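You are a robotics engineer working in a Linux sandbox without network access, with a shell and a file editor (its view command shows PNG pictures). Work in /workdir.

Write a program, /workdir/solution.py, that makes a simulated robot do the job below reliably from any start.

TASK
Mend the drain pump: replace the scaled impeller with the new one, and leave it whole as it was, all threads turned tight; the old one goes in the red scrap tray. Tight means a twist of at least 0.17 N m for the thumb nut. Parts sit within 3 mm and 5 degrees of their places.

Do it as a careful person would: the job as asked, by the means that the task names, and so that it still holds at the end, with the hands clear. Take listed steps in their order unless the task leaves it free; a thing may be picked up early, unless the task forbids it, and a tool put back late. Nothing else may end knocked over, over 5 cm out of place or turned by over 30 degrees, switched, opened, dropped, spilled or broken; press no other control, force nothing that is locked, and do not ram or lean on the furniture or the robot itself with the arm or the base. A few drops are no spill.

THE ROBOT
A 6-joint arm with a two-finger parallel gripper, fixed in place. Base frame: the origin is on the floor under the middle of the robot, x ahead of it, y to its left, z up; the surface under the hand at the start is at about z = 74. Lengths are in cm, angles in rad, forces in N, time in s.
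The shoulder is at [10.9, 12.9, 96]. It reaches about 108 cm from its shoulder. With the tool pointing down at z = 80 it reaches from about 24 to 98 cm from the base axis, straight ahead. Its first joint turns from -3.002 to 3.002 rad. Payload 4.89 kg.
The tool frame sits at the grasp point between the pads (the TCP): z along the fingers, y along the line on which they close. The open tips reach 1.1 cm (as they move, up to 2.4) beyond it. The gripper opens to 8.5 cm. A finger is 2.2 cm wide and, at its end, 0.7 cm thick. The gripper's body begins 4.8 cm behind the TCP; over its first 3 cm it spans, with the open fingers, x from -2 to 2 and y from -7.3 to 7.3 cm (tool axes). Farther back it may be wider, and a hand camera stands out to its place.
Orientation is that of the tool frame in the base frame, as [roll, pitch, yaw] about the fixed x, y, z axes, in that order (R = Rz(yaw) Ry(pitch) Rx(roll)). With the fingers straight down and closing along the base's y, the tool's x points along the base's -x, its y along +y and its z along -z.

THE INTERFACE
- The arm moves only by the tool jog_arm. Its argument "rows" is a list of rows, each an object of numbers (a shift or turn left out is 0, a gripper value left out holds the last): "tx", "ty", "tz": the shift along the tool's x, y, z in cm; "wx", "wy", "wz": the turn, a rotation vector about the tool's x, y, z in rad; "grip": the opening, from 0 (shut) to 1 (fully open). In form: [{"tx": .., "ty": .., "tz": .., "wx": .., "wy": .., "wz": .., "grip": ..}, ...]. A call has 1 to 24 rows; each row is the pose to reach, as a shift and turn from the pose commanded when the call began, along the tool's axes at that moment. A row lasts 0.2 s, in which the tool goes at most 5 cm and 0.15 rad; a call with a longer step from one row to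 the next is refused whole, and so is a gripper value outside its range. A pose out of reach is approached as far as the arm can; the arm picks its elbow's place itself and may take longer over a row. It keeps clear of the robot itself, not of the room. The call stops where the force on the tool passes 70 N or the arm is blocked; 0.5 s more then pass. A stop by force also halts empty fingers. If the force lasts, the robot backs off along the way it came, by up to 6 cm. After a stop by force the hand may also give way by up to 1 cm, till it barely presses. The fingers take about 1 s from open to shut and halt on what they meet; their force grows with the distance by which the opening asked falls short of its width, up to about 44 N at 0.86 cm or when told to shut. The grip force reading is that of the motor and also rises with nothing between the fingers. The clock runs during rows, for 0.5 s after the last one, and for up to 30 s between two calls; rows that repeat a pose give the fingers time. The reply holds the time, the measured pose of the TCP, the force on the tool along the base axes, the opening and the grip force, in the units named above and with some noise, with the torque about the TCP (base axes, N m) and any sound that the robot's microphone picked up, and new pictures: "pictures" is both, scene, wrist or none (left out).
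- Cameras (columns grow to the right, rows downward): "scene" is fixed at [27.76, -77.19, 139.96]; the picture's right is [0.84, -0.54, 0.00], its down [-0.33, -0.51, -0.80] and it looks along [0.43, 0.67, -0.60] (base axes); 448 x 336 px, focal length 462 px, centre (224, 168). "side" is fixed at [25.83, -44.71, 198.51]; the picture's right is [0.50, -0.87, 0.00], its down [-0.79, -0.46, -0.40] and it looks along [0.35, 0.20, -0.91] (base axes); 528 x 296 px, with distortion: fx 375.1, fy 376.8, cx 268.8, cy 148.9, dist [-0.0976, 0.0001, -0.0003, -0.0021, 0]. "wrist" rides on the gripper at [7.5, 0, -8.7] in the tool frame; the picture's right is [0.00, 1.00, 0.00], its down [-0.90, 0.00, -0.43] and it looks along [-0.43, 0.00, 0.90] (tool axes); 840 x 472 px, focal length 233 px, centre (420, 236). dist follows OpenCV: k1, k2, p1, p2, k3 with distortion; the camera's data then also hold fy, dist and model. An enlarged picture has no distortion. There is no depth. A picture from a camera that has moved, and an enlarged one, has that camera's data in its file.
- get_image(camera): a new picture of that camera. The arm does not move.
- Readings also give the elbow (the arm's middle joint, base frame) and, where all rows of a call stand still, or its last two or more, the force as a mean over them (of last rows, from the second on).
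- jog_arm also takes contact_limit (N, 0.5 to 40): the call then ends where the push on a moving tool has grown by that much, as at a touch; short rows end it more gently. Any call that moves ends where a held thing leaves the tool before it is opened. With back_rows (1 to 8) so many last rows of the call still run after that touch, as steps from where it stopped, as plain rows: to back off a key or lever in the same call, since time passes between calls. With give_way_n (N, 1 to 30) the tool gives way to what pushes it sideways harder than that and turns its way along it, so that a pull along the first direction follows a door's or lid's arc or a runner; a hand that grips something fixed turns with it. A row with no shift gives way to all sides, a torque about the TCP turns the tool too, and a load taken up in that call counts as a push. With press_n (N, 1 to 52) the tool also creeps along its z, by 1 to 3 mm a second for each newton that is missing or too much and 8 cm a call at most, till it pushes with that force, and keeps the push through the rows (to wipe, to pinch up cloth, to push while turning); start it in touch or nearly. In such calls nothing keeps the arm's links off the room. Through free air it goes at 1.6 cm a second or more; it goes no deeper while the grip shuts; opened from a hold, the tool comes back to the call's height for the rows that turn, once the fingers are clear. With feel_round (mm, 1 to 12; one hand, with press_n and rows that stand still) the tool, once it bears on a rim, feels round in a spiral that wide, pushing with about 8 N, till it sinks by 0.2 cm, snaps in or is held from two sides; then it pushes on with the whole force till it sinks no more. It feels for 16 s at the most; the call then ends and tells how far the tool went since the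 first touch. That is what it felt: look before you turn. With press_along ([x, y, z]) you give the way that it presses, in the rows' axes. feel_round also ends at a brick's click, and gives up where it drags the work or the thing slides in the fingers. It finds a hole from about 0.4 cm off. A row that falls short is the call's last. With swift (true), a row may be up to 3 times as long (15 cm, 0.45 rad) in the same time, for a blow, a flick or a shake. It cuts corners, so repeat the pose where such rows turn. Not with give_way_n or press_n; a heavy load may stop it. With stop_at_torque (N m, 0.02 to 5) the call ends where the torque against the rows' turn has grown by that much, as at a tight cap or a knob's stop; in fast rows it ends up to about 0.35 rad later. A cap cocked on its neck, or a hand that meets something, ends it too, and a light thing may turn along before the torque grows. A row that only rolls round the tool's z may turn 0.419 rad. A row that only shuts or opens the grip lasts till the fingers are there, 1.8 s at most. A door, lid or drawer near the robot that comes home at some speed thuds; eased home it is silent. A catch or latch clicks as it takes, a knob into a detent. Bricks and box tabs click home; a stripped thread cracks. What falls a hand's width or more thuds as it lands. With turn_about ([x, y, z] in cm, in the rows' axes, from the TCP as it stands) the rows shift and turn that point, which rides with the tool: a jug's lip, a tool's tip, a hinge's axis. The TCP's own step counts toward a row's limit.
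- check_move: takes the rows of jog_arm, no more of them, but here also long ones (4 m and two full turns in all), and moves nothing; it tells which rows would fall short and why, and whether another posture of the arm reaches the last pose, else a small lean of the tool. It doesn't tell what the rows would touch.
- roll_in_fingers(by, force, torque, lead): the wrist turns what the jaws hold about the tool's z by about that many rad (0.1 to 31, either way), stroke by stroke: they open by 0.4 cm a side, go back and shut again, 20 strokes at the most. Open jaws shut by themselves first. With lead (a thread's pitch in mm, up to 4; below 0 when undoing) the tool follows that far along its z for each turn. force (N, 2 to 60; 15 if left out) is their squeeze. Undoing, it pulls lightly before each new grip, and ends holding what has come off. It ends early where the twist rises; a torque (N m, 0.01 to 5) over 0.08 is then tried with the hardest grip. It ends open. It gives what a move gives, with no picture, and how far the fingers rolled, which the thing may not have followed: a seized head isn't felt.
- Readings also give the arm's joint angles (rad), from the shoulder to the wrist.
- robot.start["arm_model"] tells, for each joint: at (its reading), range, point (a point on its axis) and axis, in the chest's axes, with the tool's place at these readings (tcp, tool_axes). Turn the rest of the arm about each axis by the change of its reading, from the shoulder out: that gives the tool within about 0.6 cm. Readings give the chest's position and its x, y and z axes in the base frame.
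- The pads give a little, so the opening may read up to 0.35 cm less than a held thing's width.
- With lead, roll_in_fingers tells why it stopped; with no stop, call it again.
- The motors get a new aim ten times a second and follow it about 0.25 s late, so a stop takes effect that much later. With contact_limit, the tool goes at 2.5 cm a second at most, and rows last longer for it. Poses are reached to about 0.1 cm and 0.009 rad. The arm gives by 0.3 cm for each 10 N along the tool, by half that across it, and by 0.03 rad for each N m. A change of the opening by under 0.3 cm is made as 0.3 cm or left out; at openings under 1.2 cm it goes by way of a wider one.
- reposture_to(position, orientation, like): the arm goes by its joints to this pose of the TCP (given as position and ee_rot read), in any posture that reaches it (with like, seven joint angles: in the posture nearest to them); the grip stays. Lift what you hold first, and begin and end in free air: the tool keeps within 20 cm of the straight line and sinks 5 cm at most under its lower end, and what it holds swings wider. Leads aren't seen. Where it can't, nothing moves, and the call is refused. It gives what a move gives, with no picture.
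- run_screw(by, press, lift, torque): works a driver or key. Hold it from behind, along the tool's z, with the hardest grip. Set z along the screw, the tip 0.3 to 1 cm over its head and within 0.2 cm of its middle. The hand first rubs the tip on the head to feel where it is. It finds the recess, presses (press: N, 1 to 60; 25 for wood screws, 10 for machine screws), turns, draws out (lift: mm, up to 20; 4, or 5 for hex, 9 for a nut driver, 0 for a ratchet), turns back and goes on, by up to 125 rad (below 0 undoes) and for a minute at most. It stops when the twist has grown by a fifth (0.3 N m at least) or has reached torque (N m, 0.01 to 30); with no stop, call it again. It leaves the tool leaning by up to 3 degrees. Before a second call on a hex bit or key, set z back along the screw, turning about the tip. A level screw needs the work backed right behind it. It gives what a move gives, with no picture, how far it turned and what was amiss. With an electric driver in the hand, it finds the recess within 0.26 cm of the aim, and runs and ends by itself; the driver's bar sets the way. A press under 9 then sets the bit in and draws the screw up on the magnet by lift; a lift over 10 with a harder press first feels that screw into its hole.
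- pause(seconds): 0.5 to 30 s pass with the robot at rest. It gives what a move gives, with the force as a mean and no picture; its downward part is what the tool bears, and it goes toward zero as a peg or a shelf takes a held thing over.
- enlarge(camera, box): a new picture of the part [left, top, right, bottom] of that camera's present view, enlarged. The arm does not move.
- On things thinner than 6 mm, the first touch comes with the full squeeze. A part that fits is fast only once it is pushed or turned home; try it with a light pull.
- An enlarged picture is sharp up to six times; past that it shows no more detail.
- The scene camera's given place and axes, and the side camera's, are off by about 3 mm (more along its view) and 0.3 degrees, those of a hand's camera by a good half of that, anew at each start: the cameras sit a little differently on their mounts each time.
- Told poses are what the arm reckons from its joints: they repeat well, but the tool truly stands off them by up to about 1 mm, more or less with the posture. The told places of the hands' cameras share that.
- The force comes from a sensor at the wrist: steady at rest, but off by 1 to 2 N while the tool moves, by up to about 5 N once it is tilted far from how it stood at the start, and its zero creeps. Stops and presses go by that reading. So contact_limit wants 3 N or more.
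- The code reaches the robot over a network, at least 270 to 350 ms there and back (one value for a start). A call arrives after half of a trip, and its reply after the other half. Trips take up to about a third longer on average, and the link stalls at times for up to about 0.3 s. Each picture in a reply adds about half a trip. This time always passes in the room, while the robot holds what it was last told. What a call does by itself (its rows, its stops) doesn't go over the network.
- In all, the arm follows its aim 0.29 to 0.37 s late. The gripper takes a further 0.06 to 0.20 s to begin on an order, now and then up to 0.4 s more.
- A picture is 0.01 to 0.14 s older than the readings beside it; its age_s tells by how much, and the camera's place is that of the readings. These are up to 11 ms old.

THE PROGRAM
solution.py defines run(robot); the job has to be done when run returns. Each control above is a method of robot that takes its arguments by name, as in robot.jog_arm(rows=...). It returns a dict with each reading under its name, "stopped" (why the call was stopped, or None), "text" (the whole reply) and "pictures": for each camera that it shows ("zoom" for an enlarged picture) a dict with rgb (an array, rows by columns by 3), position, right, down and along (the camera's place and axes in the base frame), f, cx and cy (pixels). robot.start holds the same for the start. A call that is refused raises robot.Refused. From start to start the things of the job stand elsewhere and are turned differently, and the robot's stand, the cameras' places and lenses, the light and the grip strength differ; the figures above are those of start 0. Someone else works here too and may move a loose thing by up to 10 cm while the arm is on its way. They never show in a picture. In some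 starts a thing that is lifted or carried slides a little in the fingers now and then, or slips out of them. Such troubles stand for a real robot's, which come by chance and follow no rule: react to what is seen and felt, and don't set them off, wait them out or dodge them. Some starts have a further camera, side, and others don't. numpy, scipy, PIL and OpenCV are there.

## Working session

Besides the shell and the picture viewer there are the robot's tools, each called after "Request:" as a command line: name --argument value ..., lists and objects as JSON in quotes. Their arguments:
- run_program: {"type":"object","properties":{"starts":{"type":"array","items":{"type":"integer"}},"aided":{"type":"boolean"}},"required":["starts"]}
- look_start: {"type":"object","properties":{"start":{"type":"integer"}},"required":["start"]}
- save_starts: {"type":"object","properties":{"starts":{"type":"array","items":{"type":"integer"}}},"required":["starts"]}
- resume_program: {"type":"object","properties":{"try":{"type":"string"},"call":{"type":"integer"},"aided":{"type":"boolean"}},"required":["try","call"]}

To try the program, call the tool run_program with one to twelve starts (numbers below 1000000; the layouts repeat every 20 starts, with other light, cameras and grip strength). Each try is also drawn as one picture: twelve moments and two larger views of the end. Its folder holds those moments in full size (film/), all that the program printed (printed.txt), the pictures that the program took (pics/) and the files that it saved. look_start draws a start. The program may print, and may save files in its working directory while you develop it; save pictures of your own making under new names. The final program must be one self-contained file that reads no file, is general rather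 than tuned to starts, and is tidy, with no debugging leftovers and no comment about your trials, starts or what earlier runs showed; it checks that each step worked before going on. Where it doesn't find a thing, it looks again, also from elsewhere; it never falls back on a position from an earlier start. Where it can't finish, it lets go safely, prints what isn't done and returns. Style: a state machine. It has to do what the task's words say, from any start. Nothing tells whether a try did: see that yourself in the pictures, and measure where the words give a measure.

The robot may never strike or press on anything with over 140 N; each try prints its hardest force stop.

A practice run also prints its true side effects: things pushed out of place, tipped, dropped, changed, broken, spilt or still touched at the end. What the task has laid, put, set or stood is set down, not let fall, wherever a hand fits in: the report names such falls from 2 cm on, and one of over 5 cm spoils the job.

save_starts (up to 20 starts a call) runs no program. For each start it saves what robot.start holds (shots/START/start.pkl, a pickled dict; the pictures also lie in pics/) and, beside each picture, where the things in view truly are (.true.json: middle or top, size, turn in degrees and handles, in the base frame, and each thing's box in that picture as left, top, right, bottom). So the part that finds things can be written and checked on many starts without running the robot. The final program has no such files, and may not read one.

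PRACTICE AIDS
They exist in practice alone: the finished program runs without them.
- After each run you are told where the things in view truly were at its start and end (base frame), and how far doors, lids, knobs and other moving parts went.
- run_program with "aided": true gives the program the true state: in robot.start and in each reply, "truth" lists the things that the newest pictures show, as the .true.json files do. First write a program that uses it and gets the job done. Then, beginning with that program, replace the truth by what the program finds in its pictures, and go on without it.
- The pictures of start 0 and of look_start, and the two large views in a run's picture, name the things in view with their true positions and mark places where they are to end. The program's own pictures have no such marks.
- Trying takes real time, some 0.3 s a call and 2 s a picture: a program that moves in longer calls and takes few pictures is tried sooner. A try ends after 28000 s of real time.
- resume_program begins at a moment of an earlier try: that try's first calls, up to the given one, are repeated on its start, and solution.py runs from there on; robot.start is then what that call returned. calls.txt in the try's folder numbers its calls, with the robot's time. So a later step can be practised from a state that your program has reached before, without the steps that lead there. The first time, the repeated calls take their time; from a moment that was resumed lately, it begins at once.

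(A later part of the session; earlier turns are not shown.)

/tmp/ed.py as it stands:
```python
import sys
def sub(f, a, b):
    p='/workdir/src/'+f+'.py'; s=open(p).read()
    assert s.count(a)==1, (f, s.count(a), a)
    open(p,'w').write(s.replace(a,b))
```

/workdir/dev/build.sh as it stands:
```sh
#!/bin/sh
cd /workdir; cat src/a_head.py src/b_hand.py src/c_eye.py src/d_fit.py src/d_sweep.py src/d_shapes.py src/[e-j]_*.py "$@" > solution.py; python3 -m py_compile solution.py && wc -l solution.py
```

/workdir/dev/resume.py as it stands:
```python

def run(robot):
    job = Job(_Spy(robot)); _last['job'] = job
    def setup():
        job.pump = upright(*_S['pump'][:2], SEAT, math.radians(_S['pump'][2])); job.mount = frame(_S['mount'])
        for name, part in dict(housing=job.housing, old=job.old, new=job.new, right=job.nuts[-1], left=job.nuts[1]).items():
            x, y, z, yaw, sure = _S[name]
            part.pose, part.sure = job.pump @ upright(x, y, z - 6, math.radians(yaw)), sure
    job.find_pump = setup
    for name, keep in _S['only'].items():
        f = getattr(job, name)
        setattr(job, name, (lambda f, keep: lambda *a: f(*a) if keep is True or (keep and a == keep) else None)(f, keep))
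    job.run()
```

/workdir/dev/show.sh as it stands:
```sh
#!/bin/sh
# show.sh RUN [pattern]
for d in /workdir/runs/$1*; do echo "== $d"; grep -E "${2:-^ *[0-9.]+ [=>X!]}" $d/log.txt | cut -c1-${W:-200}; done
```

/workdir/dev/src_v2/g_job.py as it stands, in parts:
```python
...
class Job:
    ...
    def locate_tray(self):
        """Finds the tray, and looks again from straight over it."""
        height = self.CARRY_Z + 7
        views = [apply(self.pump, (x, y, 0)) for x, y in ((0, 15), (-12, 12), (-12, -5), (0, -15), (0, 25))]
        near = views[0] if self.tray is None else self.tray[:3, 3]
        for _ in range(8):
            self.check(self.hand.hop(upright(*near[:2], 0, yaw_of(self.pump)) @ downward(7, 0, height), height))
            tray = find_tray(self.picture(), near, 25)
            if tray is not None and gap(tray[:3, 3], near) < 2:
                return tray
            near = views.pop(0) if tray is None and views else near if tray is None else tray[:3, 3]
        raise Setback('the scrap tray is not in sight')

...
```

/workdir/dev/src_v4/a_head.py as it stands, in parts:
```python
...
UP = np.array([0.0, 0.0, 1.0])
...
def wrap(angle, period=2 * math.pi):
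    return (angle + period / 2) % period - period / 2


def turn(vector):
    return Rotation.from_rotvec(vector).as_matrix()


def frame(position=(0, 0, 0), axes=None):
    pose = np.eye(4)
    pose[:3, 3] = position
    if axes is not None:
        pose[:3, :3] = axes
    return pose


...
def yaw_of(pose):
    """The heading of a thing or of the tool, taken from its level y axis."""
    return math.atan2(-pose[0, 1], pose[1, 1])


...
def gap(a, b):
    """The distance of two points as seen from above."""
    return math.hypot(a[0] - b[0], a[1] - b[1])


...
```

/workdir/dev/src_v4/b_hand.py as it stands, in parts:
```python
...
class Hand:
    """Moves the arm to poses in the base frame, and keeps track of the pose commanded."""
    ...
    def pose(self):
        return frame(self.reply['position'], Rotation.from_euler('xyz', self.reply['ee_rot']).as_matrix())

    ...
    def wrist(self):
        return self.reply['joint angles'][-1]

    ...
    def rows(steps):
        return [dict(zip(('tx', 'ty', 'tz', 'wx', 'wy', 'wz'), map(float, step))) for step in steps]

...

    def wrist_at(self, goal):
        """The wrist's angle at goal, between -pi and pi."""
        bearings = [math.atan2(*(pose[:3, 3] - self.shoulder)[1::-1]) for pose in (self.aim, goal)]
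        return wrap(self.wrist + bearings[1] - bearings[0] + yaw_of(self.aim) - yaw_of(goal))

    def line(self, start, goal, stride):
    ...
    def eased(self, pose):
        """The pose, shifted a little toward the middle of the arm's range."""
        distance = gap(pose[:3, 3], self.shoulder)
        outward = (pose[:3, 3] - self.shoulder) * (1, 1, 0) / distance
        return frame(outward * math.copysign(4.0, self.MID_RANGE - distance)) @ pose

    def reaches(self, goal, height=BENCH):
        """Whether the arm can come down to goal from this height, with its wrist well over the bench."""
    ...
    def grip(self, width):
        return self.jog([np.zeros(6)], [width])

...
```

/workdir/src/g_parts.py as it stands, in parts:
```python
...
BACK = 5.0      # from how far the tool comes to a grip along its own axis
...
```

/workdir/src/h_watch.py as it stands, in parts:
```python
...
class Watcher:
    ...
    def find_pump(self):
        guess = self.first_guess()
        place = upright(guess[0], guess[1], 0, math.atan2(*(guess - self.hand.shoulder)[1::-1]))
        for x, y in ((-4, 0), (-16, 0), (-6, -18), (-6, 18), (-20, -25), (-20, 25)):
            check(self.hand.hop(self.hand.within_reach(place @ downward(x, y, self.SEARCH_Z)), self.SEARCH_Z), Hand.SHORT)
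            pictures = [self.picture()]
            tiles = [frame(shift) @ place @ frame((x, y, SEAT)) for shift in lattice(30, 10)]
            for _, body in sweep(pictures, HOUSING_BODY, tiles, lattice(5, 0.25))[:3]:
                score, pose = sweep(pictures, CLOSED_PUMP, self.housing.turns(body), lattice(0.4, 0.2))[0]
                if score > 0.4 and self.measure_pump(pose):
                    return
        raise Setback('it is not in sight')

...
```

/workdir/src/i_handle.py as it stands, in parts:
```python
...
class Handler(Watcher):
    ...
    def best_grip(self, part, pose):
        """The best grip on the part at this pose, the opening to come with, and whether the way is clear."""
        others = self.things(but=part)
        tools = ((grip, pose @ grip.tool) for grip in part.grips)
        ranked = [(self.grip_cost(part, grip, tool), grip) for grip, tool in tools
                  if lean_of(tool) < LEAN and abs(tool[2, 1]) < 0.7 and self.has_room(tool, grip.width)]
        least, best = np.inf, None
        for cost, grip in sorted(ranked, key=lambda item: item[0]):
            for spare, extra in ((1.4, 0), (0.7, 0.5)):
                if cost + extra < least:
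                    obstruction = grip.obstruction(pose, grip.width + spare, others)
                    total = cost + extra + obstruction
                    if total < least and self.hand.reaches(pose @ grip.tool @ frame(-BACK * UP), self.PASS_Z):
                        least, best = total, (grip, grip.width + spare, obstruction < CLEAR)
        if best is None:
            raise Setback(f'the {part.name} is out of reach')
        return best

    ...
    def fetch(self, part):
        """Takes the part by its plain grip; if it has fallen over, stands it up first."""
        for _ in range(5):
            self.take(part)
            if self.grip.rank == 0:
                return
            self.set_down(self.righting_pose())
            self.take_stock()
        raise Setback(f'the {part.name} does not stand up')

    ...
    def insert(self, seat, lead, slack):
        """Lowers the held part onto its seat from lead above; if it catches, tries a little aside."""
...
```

```bash
cd /workdir; grep -n "TEST DROP housing" runs/030_start121/log.txt; awk '/TEST DROP housing/{f=1} f' runs/030_start121/log.txt | head -64 | cut -c1-260
```

```text
186: 423.3 ! TEST DROP housing at [-4.5  0.4 16.5]
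 423.3 ! TEST DROP housing at [-4.5  0.4 16.5]
 423.3 X remove_housing: the move was stopped: test drop q=0.71 s=[0.64, 0.61, 0.52]
 423.3 > let_go [] #212
 424.9   #213 jog_ 3  p=[18.61, 47.81, 90.46] q6=-0.794 F=[-0.37, 0.32, 0.44] Tz=0.0 o=0.0 
 426.7   #214 jog_ 1  p=[18.61, 47.81, 90.46] q6=-0.794 F=[-0.44, 0.32, 0.47] Tz=-0.01 o=4.16 
 428.7   #215 jog_ 5  p=[18.57, 47.75, 95.48] q6=-0.794 F=[-0.5, -0.3, 0.4] Tz=0.0 o=4.2 
 428.7 > remove_housing [] #215
 430.5   #217 jog_ 2  p=[18.57, 47.76, 100.08] q6=-0.794 F=[-0.2, 0.0, 0.3] Tz=-0.01 o=4.2 
 433.9   #218 jog_ 12  p=[12.05, 46.28, 100.02] q6=0.983 F=[-0.3, -0.2, 0.5] Tz=-0.01 o=8.53 
 437.8   #221 jog_ 10  p=[18.04, 41.32, 100.02] q6=-0.604 F=[-0.5, -0.2, 0.5] Tz=-0.01 o=8.53 
 441.9   #224 jog_ 11  p=[23.84, 46.34, 100.07] q6=-2.042 F=[-0.8, -0.1, 0.6] Tz=0.0 o=8.53 
 449.4   #227 jog_ 20  p=[14.4, 47.81, 92.8] q6=0.948 F=[-0.2, -0.2, 0.7] Tz=0.0 o=8.53 
 453.4   #230 jog_ 10  p=[18.36, 44.5, 92.86] q6=-0.569 F=[-0.7, 0.2, 0.8] Tz=0.0 o=8.53 
 457.3   #233 jog_ 10  p=[22.3, 47.87, 92.82] q6=-1.997 F=[-0.9, -0.5, 0.6] Tz=-0.01 o=8.53 
 457.3 = find_pose #234 housing clue=[-3.8  0.6  5.7] q=0.00 at=[-1.2  0.4  4.6] err=[-2.44 33.67  1.29] dyaw=13.9 tilt=162.7/0 35s
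 478.5   #236 jog_ 1  p=[22.3, 47.85, 96.18] q6=-1.995 F=[-0.7, 0.0, 0.9] Tz=-0.01 o=8.53 
 483.5   #237 jog_ 20  p=[14.98, 51.62, 96.16] q6=0.967 F=[0.0, -0.4, 0.9] Tz=0.0 o=8.53 
 487.5   #240 jog_ 11  p=[18.96, 48.33, 96.15] q6=-0.536 F=[-0.5, 0.3, 1.0] Tz=0.0 o=8.53 
 491.6   #243 jog_ 11  p=[22.87, 51.64, 96.18] q6=-1.962 F=[-0.6, 0.3, 1.0] Tz=0.0 o=8.53 
 491.6 = find_pose #244 housing clue=[-0.  0.  9.] q=0.00 at=[-0.3  0.1  6. ] err=[-2.18 32.28  2.59] dyaw=7.2 tilt=21.6/0 37s
 517.5   #246 jog_ 20  p=[15.61, 52.62, 93.43] q6=0.967 F=[0.0, 0.2, 1.2] Tz=-0.01 o=8.53 
 521.4   #249 jog_ 10  p=[19.55, 49.3, 93.41] q6=-0.534 F=[-0.7, 0.7, 1.0] Tz=0.0 o=8.53 
 525.4   #252 jog_ 10  p=[23.51, 52.68, 93.42] q6=-1.967 F=[-0.5, 0.2, 1.0] Tz=0.0 o=8.53 
 525.4 = find_pose #253 housing clue=[ 1.  -0.6  6.3] q=0.00 at=[-0.5 -0.   3.6] err=[-2.   34.42  0.43] dyaw=12.1 tilt=169.8/0 24s
 525.4   #254 check would fall short: row 5, 6, 7 (row 5: the arm would meet the robot's body; short by 1.5 cm and 0.122 rad; no clear posture reaches the last pose from 
 525.4   #255 check would fall short: row 6, 7 (row 6: the arm would meet the robot's body; short by 4.0 cm and 0.349 rad; no clear posture reaches the last pose from her
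 549.5   #257 jog_ 22  p=[20.46, 28.55, 90.09] q6=0.499 F=[-0.4, 0.7, 1.6] Tz=-0.01 o=8.53 
 551.9 ! #260 jog_ 12  p=[20.56, 26.81, 90.07] q6=0.211 F=[-0.4, 0.3, 1.2] Tz=0.0 o=8.53 out of reach, approached as far as the arm can: row 2 (row 2: the arm would meet the robot's body; short by 0.3 cm and 0.052 rad)
 553.2   #261 jog_ 2  p=[22.37, 30.34, 91.05] q6=0.267 F=[-0.3, 0.2, 1.0] Tz=-0.01 o=8.53 
 556.4   #262 jog_ 11  p=[20.76, 18.14, 90.12] q6=-1.292 F=[-0.6, 0.5, 1.3] Tz=0.01 o=8.53 
 560.8   #265 jog_ 12  p=[24.71, 21.47, 90.05] q6=-2.602 F=[-0.6, 0.2, 1.5] Tz=0.0 o=8.53 
 560.8 = find_pose #266 housing clue=[-30.2  -1.8   2.1] q=0.76 at=[-32.6  -2.3   3. ] err=[ 0.01 -0.08  0.01] dyaw=-0.3 tilt=0.1/0 22s
 560.8 = take_stock #266 still=[0.55, 0.64, 0.63, 0.64] tray=[-1.4 14.9  0.4] [[0.0, 0.0, 0.0]]
 560.8 = best_grip #267 housing rank=0.0 w=3.0 open=4.4 clear=True lean=0 slope=0.00 land=0
 583.1   #268 jog_ 14  p=[21.18, 19.62, 85.11] q6=-1.272 F=[0.2, 0.0, 1.4] Tz=0.01 o=4.44 
 583.1 = recognise #269 housing q=0.77 at=[-32.6  -2.2   3. ] err=[-0.   -0.06  0.03] dyaw=-0.3 tilt=0.0/0
 585.0   #270 jog_ 1  p=[21.2, 19.64, 83.59] q6=-1.272 F=[-0.2, 0.1, 1.0] Tz=0.01 o=4.44 
 586.2   #271 jog_ 1  p=[21.28, 19.73, 83.49] q6=-1.271 F=[-0.1, -0.3, 1.0] Tz=0.0 o=4.44 
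 587.4   #272 jog_ 1  p=[21.28, 19.72, 83.49] q6=-1.279 F=[-0.2, -0.2, 1.1] Tz=-0.01 o=4.44 
 589.0 ! #273 jog_ 7 {'contact_limit': 8} p=[21.15, 19.71, 82.49] q6=-1.278 F=[-0.4, 0.4, 1.4] Tz=0.01 o=4.44 out of reach, approached as far as the arm can: row 3 (row 3: the arm would meet the robot's body; short by 0.4 cm and 0.0 rad)
 589.0 X remove_housing: the move was stopped: out of reach q=0.77 s=[0.64, 0.6, 0.52]
 589.0 > let_go [] #273
 590.5   #274 jog_ 3  p=[21.16, 19.71, 82.49] q6=-1.278 F=[-0.33, 0.18, 1.3] Tz=0.01 o=4.44 
 592.1   #275 jog_ 1  p=[21.15, 19.7, 82.41] q6=-1.278 F=[-0.31, 0.07, 1.3] Tz=0.0 o=5.64 
 594.3   #276 jog_ 6  p=[21.2, 19.7, 87.48] q6=-1.279 F=[-0.2, -0.1, 0.6] Tz=-0.01 o=5.64 
 594.3 > remove_housing [] #276
 596.4   #278 jog_ 4  p=[21.15, 19.74, 100.15] q6=-1.272 F=[0.1, 0.4, 0.8] Tz=-0.01 o=5.64 
 597.8 ! #279 jog_ 11  p=[20.22, 22.59, 100.02] q6=-0.986 F=[-0.1, -0.3, 1.2] Tz=0.01 o=8.53 out of reach, approached as far as the arm can: row 2 (row 2: the arm would meet the robot's body; short by 2.1 cm and 0.105 rad)
 599.0 ! #280 jog_ 2  p=[20.22, 22.57, 100.02] q6=-0.99 F=[-0.3, 0.0, 1.0] Tz=0.0 o=8.53 out of reach, approached as far as the arm can: row 1 (row 1: the arm would meet the robot's body; short by 2.1 cm and 0.0 rad)
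 600.1 ! #281 jog_ 10  p=[20.22, 22.57, 100.01] q6=-0.99 F=[-0.3, 0.2, 1.6] Tz=0.01 o=8.53 out of reach, approached as far as the arm can: row 1 (row 1: the arm would meet the robot's body; short by 2.5 cm and 0.122 rad)
 601.3 ! #282 jog_ 2  p=[20.22, 22.57, 100.02] q6=-0.99 F=[-0.2, -0.2, 1.4] Tz=0.0 o=8.53 out of reach, approached as far as the arm can: row 1 (row 1: the arm would meet the robot's body; short by 2.1 cm and 0.0 rad)
 602.5 ! #283 jog_ 10  p=[20.22, 22.57, 100.02] q6=-0.99 F=[0.3, -0.1, 1.0] Tz=0.0 o=8.53 out of reach, approached as far as the arm can: row 1 (row 1: the arm would meet the robot's body; short by 2.5 cm and 0.122 rad)
 603.7 ! #284 jog_ 2  p=[20.22, 22.57, 100.02] q6=-0.99 F=[-0.1, -0.1, 1.5] Tz=0.0 o=8.53 out of reach, approached as far as the arm can: row 1 (row 1: the arm would meet the robot's body; short by 2.1 cm and 0.0 rad)
 604.9 ! #285 jog_ 10  p=[20.22, 22.57, 100.02] q6=-0.99 F=[0.1, -0.4, 1.5] Tz=0.0 o=8.53 out of reach, approached as far as the arm can: row 1 (row 1: the arm would meet the robot's body; short by 2.5 cm and 0.122 rad)
 606.1 ! #286 jog_ 2  p=[20.22, 22.57, 100.01] q6=-0.99 F=[-0.1, 0.0, 1.4] Tz=0.0 o=8.53 out of reach, approached as far as the arm can: row 1 (row 1: the arm would meet the robot's body; short by 2.1 cm and 0.0 rad)
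 607.2 ! #287 jog_ 10  p=[20.22, 22.57, 100.01] q6=-0.99 F=[-0.2, -0.2, 1.3] Tz=0.0 o=8.53 out of reach, approached as far as the arm can: row 1 (row 1: the arm would meet the robot's body; short by 2.5 cm and 0.122 rad)
 608.5 ! #288 jog_ 2  p=[20.22, 22.57, 100.01] q6=-0.99 F=[0.0, -0.1, 1.4] Tz=0.0 o=8.53 out of reach, approached as far as the arm can: row 1 (row 1: the arm would meet the robot's body; short by 2.1 cm and 0.0 rad)
 608.5 X take_stock: the move was stopped: out of reach q=0.77 s=[0.64, 0.6, 0.52]
 608.5 > let_go [] #288
 610.1   #289 jog_ 3  p=[20.22, 22.57, 100.01] q6=-0.99 F=[-0.26, -0.19, 1.3] Tz=0.0 o=8.53 
 611.3   #290 jog_ 1  p=[20.22, 22.57, 100.02] q6=-0.99 F=[-0.28, -0.25, 1.29] Tz=0.0 o=8.53 
 612.5 ! #291 jog_ 5  p=[20.19, 22.56, 100.42] q6=-0.99 F=[-0.3, -0.3, 1.0] Tz=-0.01 o=8.53 out of reach, approached as far as the arm can: row 1 (row 1: the arm would meet the robot's body; short by 0.6 cm and 0.0 rad)
 612.5 > remove_housing [] #291
 612.5   #292 check would fall short: row 1, 2, 3, 4, 5 (row 1: the arm would meet the robot's body; short by 4.0 cm and 0.0 rad; another posture of the arm reaches the l
```

View /workdir/runs/030_start121/film.png

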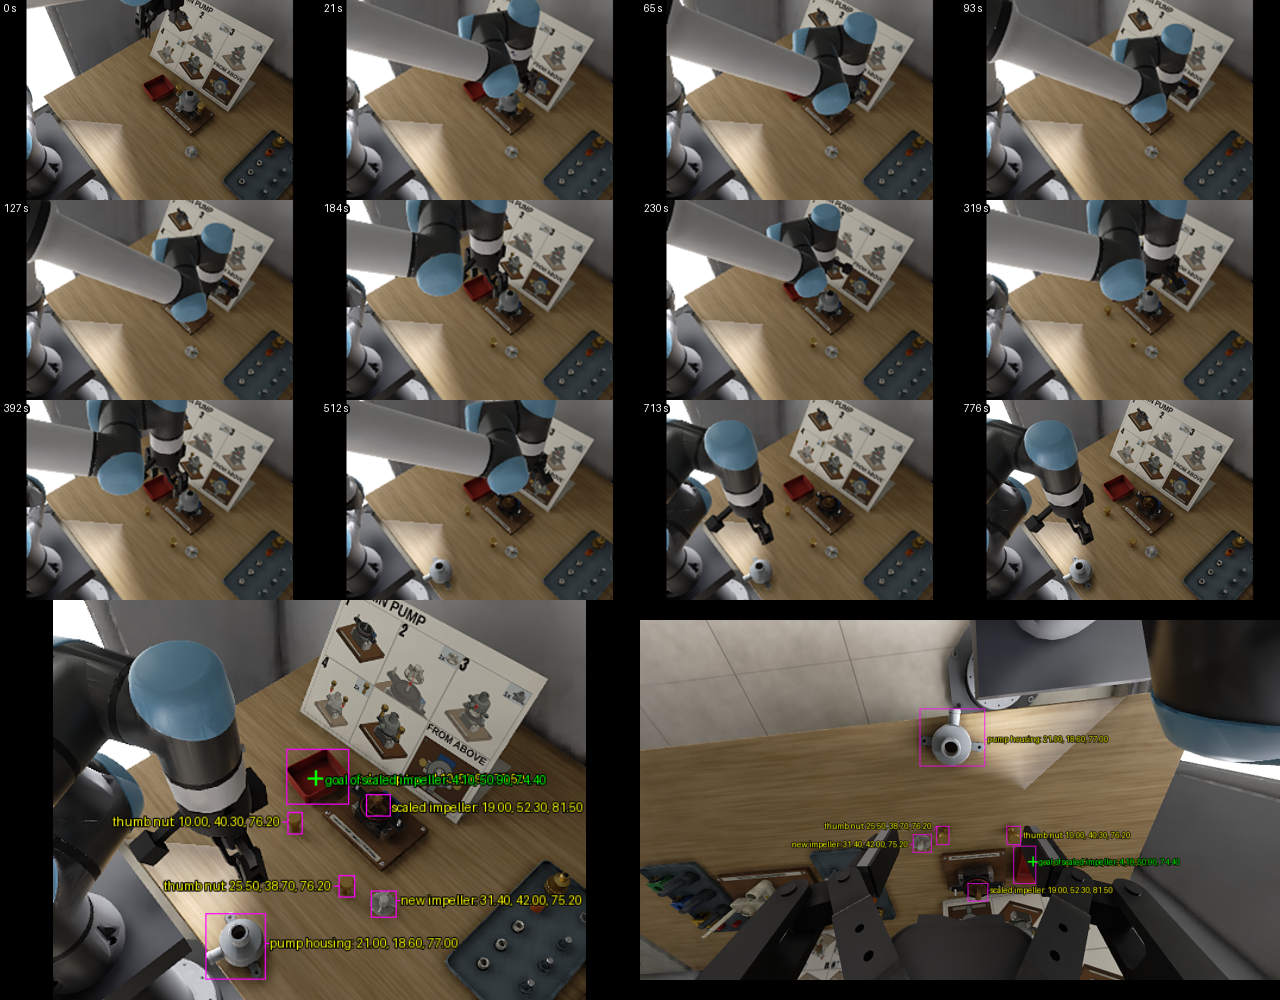

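```bash
cd /workdir; cat > /tmp/probe.py <<'EOF'

def run(robot):
    hand = Hand(robot); print(hand.position, hand.shoulder, hand.reply['joint angles'], hand.reply['elbow'])
    x, y, _ = hand.position - hand.shoulder; b = math.atan2(y, x)
    for dz in (1, 0, -1):
        out = []
        for deg in (15, 0, -10, -20, -30, -45, -60, -90):
            d = turn(UP * (b + math.radians(deg))) @ (1, 0, 0)
            way = [frame(d * s + UP * dz * s / 4) @ hand.aim for s in (1, 2, 4, 8, 12)]
            t = robot.check_move(rows=hand.rows(map(hand.step_to, way)))['text']
            out.append((deg, ''.join(re.findall(r'short: row ([^(]*)', t)).replace(', ', '').strip()))
        print(dz, out)
EOF
dev/build.sh /tmp/probe.py
```

```text
1460 solution.py
```

Request:
resume_program --try "runs/030_start121" --call 290

```text
start 121: the program ran to its end; ended at 620 s after 24 calls; force stops 0; side effects: none; picture: runs/031_start121/film.png
truly, at the start (base frame, cm): new impeller middle [31.4, 42.0, 75.2], turned -160.0 degrees; pump housing middle [19.0, 51.1, 83.0], turned 0.0 degrees; thumb nut middle [13.8, 52.3, 82.8], turned 0.0 degrees; thumb nut middle [24.2, 52.3, 82.8], turned 0.0 degrees; scaled impeller middle [19.0, 52.3, 81.5], turned 0.0 degrees; scrap tray top [4.1, 50.9, 74.4], turned -99.0 degrees; red scrap tray middle [4.1, 50.9, 75.5], turned -99.0 degrees; drain pump leaflet middle [7.7, 71.7, 87.3], turned 4.0 degrees
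truly, at the end (base frame, cm): new impeller middle [31.4, 42.0, 75.2], turned -160.0 degrees; pump housing middle [21.0, 18.6, 77.0], turned -12.0 degrees; thumb nut middle [10.0, 40.3, 76.2], turned 113.0 degrees; thumb nut middle [25.5, 38.7, 76.2], turned 108.0 degrees; scaled impeller middle [19.0, 52.3, 81.5], turned 0.0 degrees; scrap tray top [4.1, 50.9, 74.4], turned -99.0 degrees; red scrap tray middle [4.1, 50.9, 75.5], turned -99.0 degrees
[ 20.22  22.57 100.04] [5.990e+00 1.000e-02 9.601e+01] [0.482, -0.648, 0.0, 2.363, 1.71, 1.571, -0.99] [-17.12, -11.29, 129.89]
1 [(15, '12345'), (0, '12345'), (-10, '12345'), (-20, ''), (-30, ''), (-45, ''), (-60, ''), (-90, '')]
0 [(15, '12345'), (0, '12345'), (-10, '12345'), (-20, ''), (-30, ''), (-45, ''), (-60, ''), (-90, '')]
-1 [(15, '12345'), (0, '12345'), (-10, '12345'), (-20, ''), (-30, ''), (-45, ''), (-60, ''), (-90, '')]
```

```bash
cd /workdir; cat > /tmp/e4.py <<'EOF'
import sys; sys.path.insert(0,'/tmp')
from ed import sub
sub('b_hand', '''        """The pose, shifted a little toward the middle of the arm's range."""
        distance = gap(pose[:3, 3], self.shoulder)
        outward = (pose[:3, 3] - self.shoulder) * (1, 1, 0) / distance
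        return frame(outward * math.copysign(4.0, self.MID_RANGE - distance)) @ pose
''', '''        """The pose, shifted a little: inward if it is far, else outward and toward the robot's front."""
        bearing = self.bearing(pose[:3, 3])
        heading = bearing + math.pi if gap(pose[:3, 3], self.shoulder) > self.MID_RANGE else 0.45 * bearing
        return frame((4 * math.cos(heading), 4 * math.sin(heading), 0)) @ pose
''')
sub('b_hand', '''    def wrist_at(self, goal):
        """The wrist's angle at goal, between -pi and pi."""
        bearings = [math.atan2(*(pose[:3, 3] - self.shoulder)[1::-1]) for pose in (self.aim, goal)]
        return wrap(self.wrist + bearings[1] - bearings[0] + yaw_of(self.aim) - yaw_of(goal))
''', '''    def bearing(self, point):
        return math.atan2(point[1] - self.shoulder[1], point[0] - self.shoulder[0])

    def wrist_at(self, goal):
        """The wrist's angle at goal, between -pi and pi."""
        swing = self.bearing(goal[:3, 3]) - self.bearing(self.aim[:3, 3])
        return wrap(self.wrist + swing + yaw_of(self.aim) - yaw_of(goal))
''')
sub('b_hand', "        for _ in range(5):\n            climb", "        for _ in range(8):\n            climb")
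sub('h_watch', "math.atan2(*(guess - self.hand.shoulder)[1::-1]))", "self.hand.bearing(guess))")
sub('i_handle', """                    if total < least and self.hand.reaches(pose @ grip.tool @ frame(-BACK * UP), self.PASS_Z):
""", """                    if total < least and all(self.hand.reaches(pose @ grip.tool @ frame(-back * UP), self.PASS_Z)
                                             for back in (BACK, 0)):
""")
EOF
python3 /tmp/e4.py
cat > /tmp/S.py <<'EOF'
_S = dict(pump=(19.0, 52.3, 90), mount=(0, 0, 0), housing=(-32.6, -2.2, 0, -12, False), old=(0, 0, 6.3, 0, True), new=(-10.3, -12.4, 0, -160, True),
  right=(-13.6, -6.5, 0, 0, True), left=(-12, 9, 0, 0, True),
  only=dict(remove_nut=False, scrap_old=False, fit_new=False, fit_housing=False, fit_nut=False, tighten=False, inspect=False))
EOF
grep measure_pump runs/030_start121/log.txt
```

```text
  20.3 = measure_pump #16 True q=0.78 pump=[18.99 52.32 80.  ] 90.0 mount=[-0.02  0.08 -0.11] err=[-0.01  0.02  0.03] dyaw=0.0 tilt=0.0/0
```

```bash
cd /workdir; sed -i 's/mount=(0, 0, 0)/mount=(-0.02, 0.08, -0.11)/' /tmp/S.py; dev/build.sh dev/shim.py /tmp/S.py dev/resume.py
```

```text
1538 solution.py
```

Request:
resume_program --try "runs/030_start121" --call 290 --aided true

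```text
start 121: the program ran to its end; ended at 795 s after 147 calls; force stops 0; side effects: none; picture: runs/032_start121/film.png
truly, at the start (base frame, cm): new impeller middle [31.4, 42.0, 75.2], turned -160.0 degrees; pump housing middle [19.0, 51.1, 83.0], turned 0.0 degrees; thumb nut middle [13.8, 52.3, 82.8], turned 0.0 degrees; thumb nut middle [24.2, 52.3, 82.8], turned 0.0 degrees; scaled impeller middle [19.0, 52.3, 81.5], turned 0.0 degrees; scrap tray top [4.1, 50.9, 74.4], turned -99.0 degrees; red scrap tray middle [4.1, 50.9, 75.5], turned -99.0 degrees; drain pump leaflet middle [7.7, 71.7, 87.3], turned 4.0 degrees
truly, at the end (base frame, cm): new impeller middle [31.4, 42.0, 75.2], turned -160.0 degrees; pump housing middle [17.4, 33.8, 77.0], turned 0.0 degrees; thumb nut middle [10.0, 40.3, 76.2], turned 113.0 degrees; thumb nut middle [25.5, 38.7, 76.2], turned 108.0 degrees; scaled impeller middle [19.0, 52.3, 81.5], turned 0.0 degrees; scrap tray top [4.1, 50.9, 74.4], turned -99.0 degrees; red scrap tray middle [4.1, 50.9, 75.5], turned -99.0 degrees; rubber diaphragm middle [49.2, 46.3, 75.1], turned 180.0 degrees; rubber diaphragm middle [49.2, 50.9, 75.1], turned 180.0 degrees; drain pump leaflet middle [7.7, 71.7, 87.3], turned 4.0 degrees; rubber diaphragm middle [49.2, 55.5, 75.1], turned 180.0 degrees; steel plunger middle [55.8, 48.3, 76.1], turned 180.0 degrees; flow limiter middle [49.2, 60.8, 75.6], turned 180.0 degrees; grey seal tray middle [52.2, 55.8, 74.7], turned 0.0 degrees
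The pump is mended.
```

```bash
cd /workdir; W=190 dev/show.sh 032_start121 | head -30
```

```text
== /workdir/runs/032_start121
   0.0 > remove_housing [] #1
 615.5 ! #8 jog_ 10  p=[20.22, 22.57, 100.04] q6=-0.99 F=[-0.1, -0.6, 1.5] Tz=0.0 o=8.53 out of reach, approached as far as the arm can: row 1 (row 1: the arm would meet the robot's body; sh
 618.3 ! #10 jog_ 10  p=[24.17, 27.16, 100.95] q6=-0.78 F=[-0.2, -0.6, 1.0] Tz=0.0 o=8.53 out of reach, approached as far as the arm can: row 2 (row 2: the arm would meet the robot's body; s
 636.0 ! #22 jog_ 20  p=[21.73, 28.51, 93.15] q6=-0.379 F=[-0.2, 0.4, 0.9] Tz=-0.01 o=8.53 out of reach, approached as far as the arm can: row 15 (row 15: the arm would meet the robot's body
 647.8 = find_pose #31 housing clue=[-32.6  -2.2   3. ] q=0.76 at=[-32.6  -2.3   3.2] err=[ 0.02 -0.07  0.18] dyaw=-0.3 tilt=0.1/0 18s
 647.8 = take_stock #31 still=[0.49, 0.56, 0.61, 0.64] tray=[-1.7 14.5  0.4] [[0.4, -0.3, 0.0]]
 647.8 = best_grip #71 housing rank=1.0 w=3.0 open=4.4 clear=True lean=8 slope=0.00 land=0
 686.9 = recognise #73 housing q=0.76 at=[-32.6  -2.3   3. ] err=[ 0.01 -0.04  0.03] dyaw=-0.2 tilt=0.0/0
 696.0 = righting_pose #79 at=[-17.2   1.8   3. ] tilt=0 lean=8
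 703.1 = look_in_hand #83 housing q=0.82 slid=[ 0.03  0.06 -0.08] [-0.2 -0.3 -0.2] err=[-0.05  0.12 -0.12] dyaw=-0.3 tilt=0.4/0
 712.8 = lower #89 [-17.2   1.7  -0. ] -0.04
 716.4 = recognise #92 housing q=0.75 at=[-17.3   1.7   3. ] err=[-0.    0.07  0.03] dyaw=0.4 tilt=0.0/0
 730.4 = take_stock #102 still=[0.7, 0.63, 0.59, 0.6, 0.64] tray=[-1.4 14.8  0.4] [[0.1, 0.0, 0.0]]
 730.4 = best_grip #104 housing rank=0.0 w=3.0 open=4.4 clear=True lean=0 slope=0.00 land=0
 736.8 = recognise #106 housing q=0.75 at=[-17.3   1.7   3. ] err=[-0.    0.08  0.03] dyaw=0.4 tilt=0.0/0
 756.9 = look_in_hand #121 housing q=0.77 slid=[0.01 0.06 0.04] [-0.4 -0.2  0.2] err=[-0.01  0.04 -0.03] dyaw=0.0 tilt=0.1/0
 766.7 = lower #127 [-17.3   1.7  -0. ] -0.05
 770.0 = recognise #130 housing q=0.73 at=[-17.2   1.7   3. ] err=[-0.05  0.06  0.03] dyaw=0.1 tilt=0.0/0
 772.4 ! #131 jog_ 4  p=[17.46, 35.1, 98.57] q6=-0.948 F=[0.5, 0.0, 1.0] Tz=-0.01 o=4.2 out of reach, approached as far as the arm can: row 4 (row 4: the arm would meet the robot's body; sho
 776.4 ! #134 jog_ 2  p=[18.03, 35.39, 100.0] q6=-0.955 F=[0.1, -0.1, 1.5] Tz=0.0 o=4.2 out of reach, approached as far as the arm can: row 2 (row 2: the arm would meet the robot's body; sho
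 779.1 ! #136 jog_ 2  p=[18.18, 35.56, 100.26] q6=-0.955 F=[0.5, 0.0, 1.0] Tz=0.0 o=4.2 out of reach, approached as far as the arm can: row 2 (row 2: the arm would meet the robot's body; sho
 781.9 ! #138 jog_ 2  p=[17.99, 35.43, 100.1] q6=-0.951 F=[0.3, -0.1, 1.6] Tz=0.0 o=4.2 out of reach, approached as far as the arm can: row 2 (row 2: the arm would meet the robot's body; sho
 784.7 ! #140 jog_ 2  p=[18.13, 35.54, 100.19] q6=-0.953 F=[0.4, 0.2, 1.3] Tz=-0.01 o=4.2 out of reach, approached as far as the arm can: row 2 (row 2: the arm would meet the robot's body; s
 787.5 ! #142 jog_ 2  p=[18.13, 35.51, 100.24] q6=-0.944 F=[-0.2, 0.2, 1.7] Tz=0.0 o=4.2 out of reach, approached as far as the arm can: row 2 (row 2: the arm would meet the robot's body; sh
 790.3 ! #144 jog_ 2  p=[18.1, 35.47, 100.18] q6=-0.953 F=[0.2, 0.5, 1.6] Tz=0.0 o=4.2 out of reach, approached as far as the arm can: row 2 (row 2: the arm would meet the robot's body; shor
 793.1 ! #146 jog_ 2  p=[18.15, 35.52, 100.24] q6=-0.953 F=[0.3, 0.0, 1.9] Tz=0.0 o=4.2 out of reach, approached as far as the arm can: row 2 (row 2: the arm would meet the robot's body; sho
```

```bash
cd /workdir; cat > /tmp/e5.py <<'EOF'
import sys; sys.path.insert(0,'/tmp')
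from ed import sub
sub('j_job', "except (Setback, self.robot.Refused) as trouble:", "except (Setback, self.robot.Refused, ValueError, cv2.error) as trouble:")
EOF
python3 /tmp/e5.py; dev/build.sh; python3 -m pyflakes solution.py 2>&1 | head; awk 'length>120{print FILENAME": "FNR": "length": "$0}' src/*.py | cut -c1-175; python3 - <<'EOF'
import ast,re,collections
s=open('/workdir/solution.py').read(); t=ast.parse(s)
names=[n.name for n in ast.walk(t) if isinstance(n,(ast.FunctionDef,ast.ClassDef))]
names+=[x.id for n in ast.walk(t) if isinstance(n,ast.Assign) for tg in n.targets for x in ast.walk(tg) if isinstance(x,ast.Name)]
names+=[x.attr for n in ast.walk(t) if isinstance(n,ast.Assign) for tg in n.targets for x in ast.walk(tg) if isinstance(x,ast.Attribute)]
names+=[a.arg for n in ast.walk(t) if isinstance(n,ast.arguments) for a in n.args]
print('once:',sorted({n for n in names if len(re.findall(r'\b'+n+r'\b',s))<2}))
print(re.findall(r'open\(|truth|np\.load|imread|print\(',s))
EOF
```

```text
1452 solution.py
python3.13: No module named pyflakes
src/h_watch.py: 90: 122:             check(self.hand.hop(self.hand.within_reach(place @ downward(x, y, self.SEARCH_Z)), self.SEARCH_Z), Hand.SHORT)
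src/h_watch.py: 201: 121:                     pictures = [self.zoom(point, part.radius + 2 + spread) for _ in self.circle(point, height, 4, twist)]
src/i_handle.py: 110: 129:         if not part.rights_from(grip) and any(lean_of(now @ then.tool) < LEAN and part.rights_from(then) for then in part.grips):
src/i_handle.py: 157: 127:                              for guess in (pose, sweep(pictures, part.shape, slid, shifts)[0][1])), key=lambda found: found[1])
src/j_job.py: 130: 127:         pose, quality = fit([self.zoom(apply(self.pump, (0, 0, 4)), 7.5)], CLOSED_PUMP, self.pump, (0.3, 0.3, 0.3, 0, 0, 0.05))
once: []
['print(', 'print(', 'print(']
```

```bash
cd /workdir && ls && wc -l solution.py src/* && awk 'length>120{print FILENAME": "FNR": "length}' src/* && cat dev/build.sh
```

```text
__pycache__
dev
pics
runs
shots
solution.py
src
start0
  1452 solution.py
    81 src/a_head.py
   171 src/b_hand.py
   139 src/c_eye.py
    61 src/d_fit.py
    82 src/d_shapes.py
    35 src/d_sweep.py
    25 src/e_calib.py
    49 src/e_pose.py
    32 src/f_plan.py
   109 src/g_parts.py
   247 src/h_watch.py
   225 src/i_handle.py
   196 src/j_job.py
  2904 total
src/h_watch.py: 90: 122
src/h_watch.py: 201: 121
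src/i_handle.py: 110: 129
src/i_handle.py: 157: 127
src/j_job.py: 130: 127
#!/bin/sh
cd /workdir; cat src/a_head.py src/b_hand.py src/c_eye.py src/d_fit.py src/d_sweep.py src/d_shapes.py src/[e-j]_*.py "$@" > solution.py; python3 -m py_compile solution.py && wc -l solution.py
```

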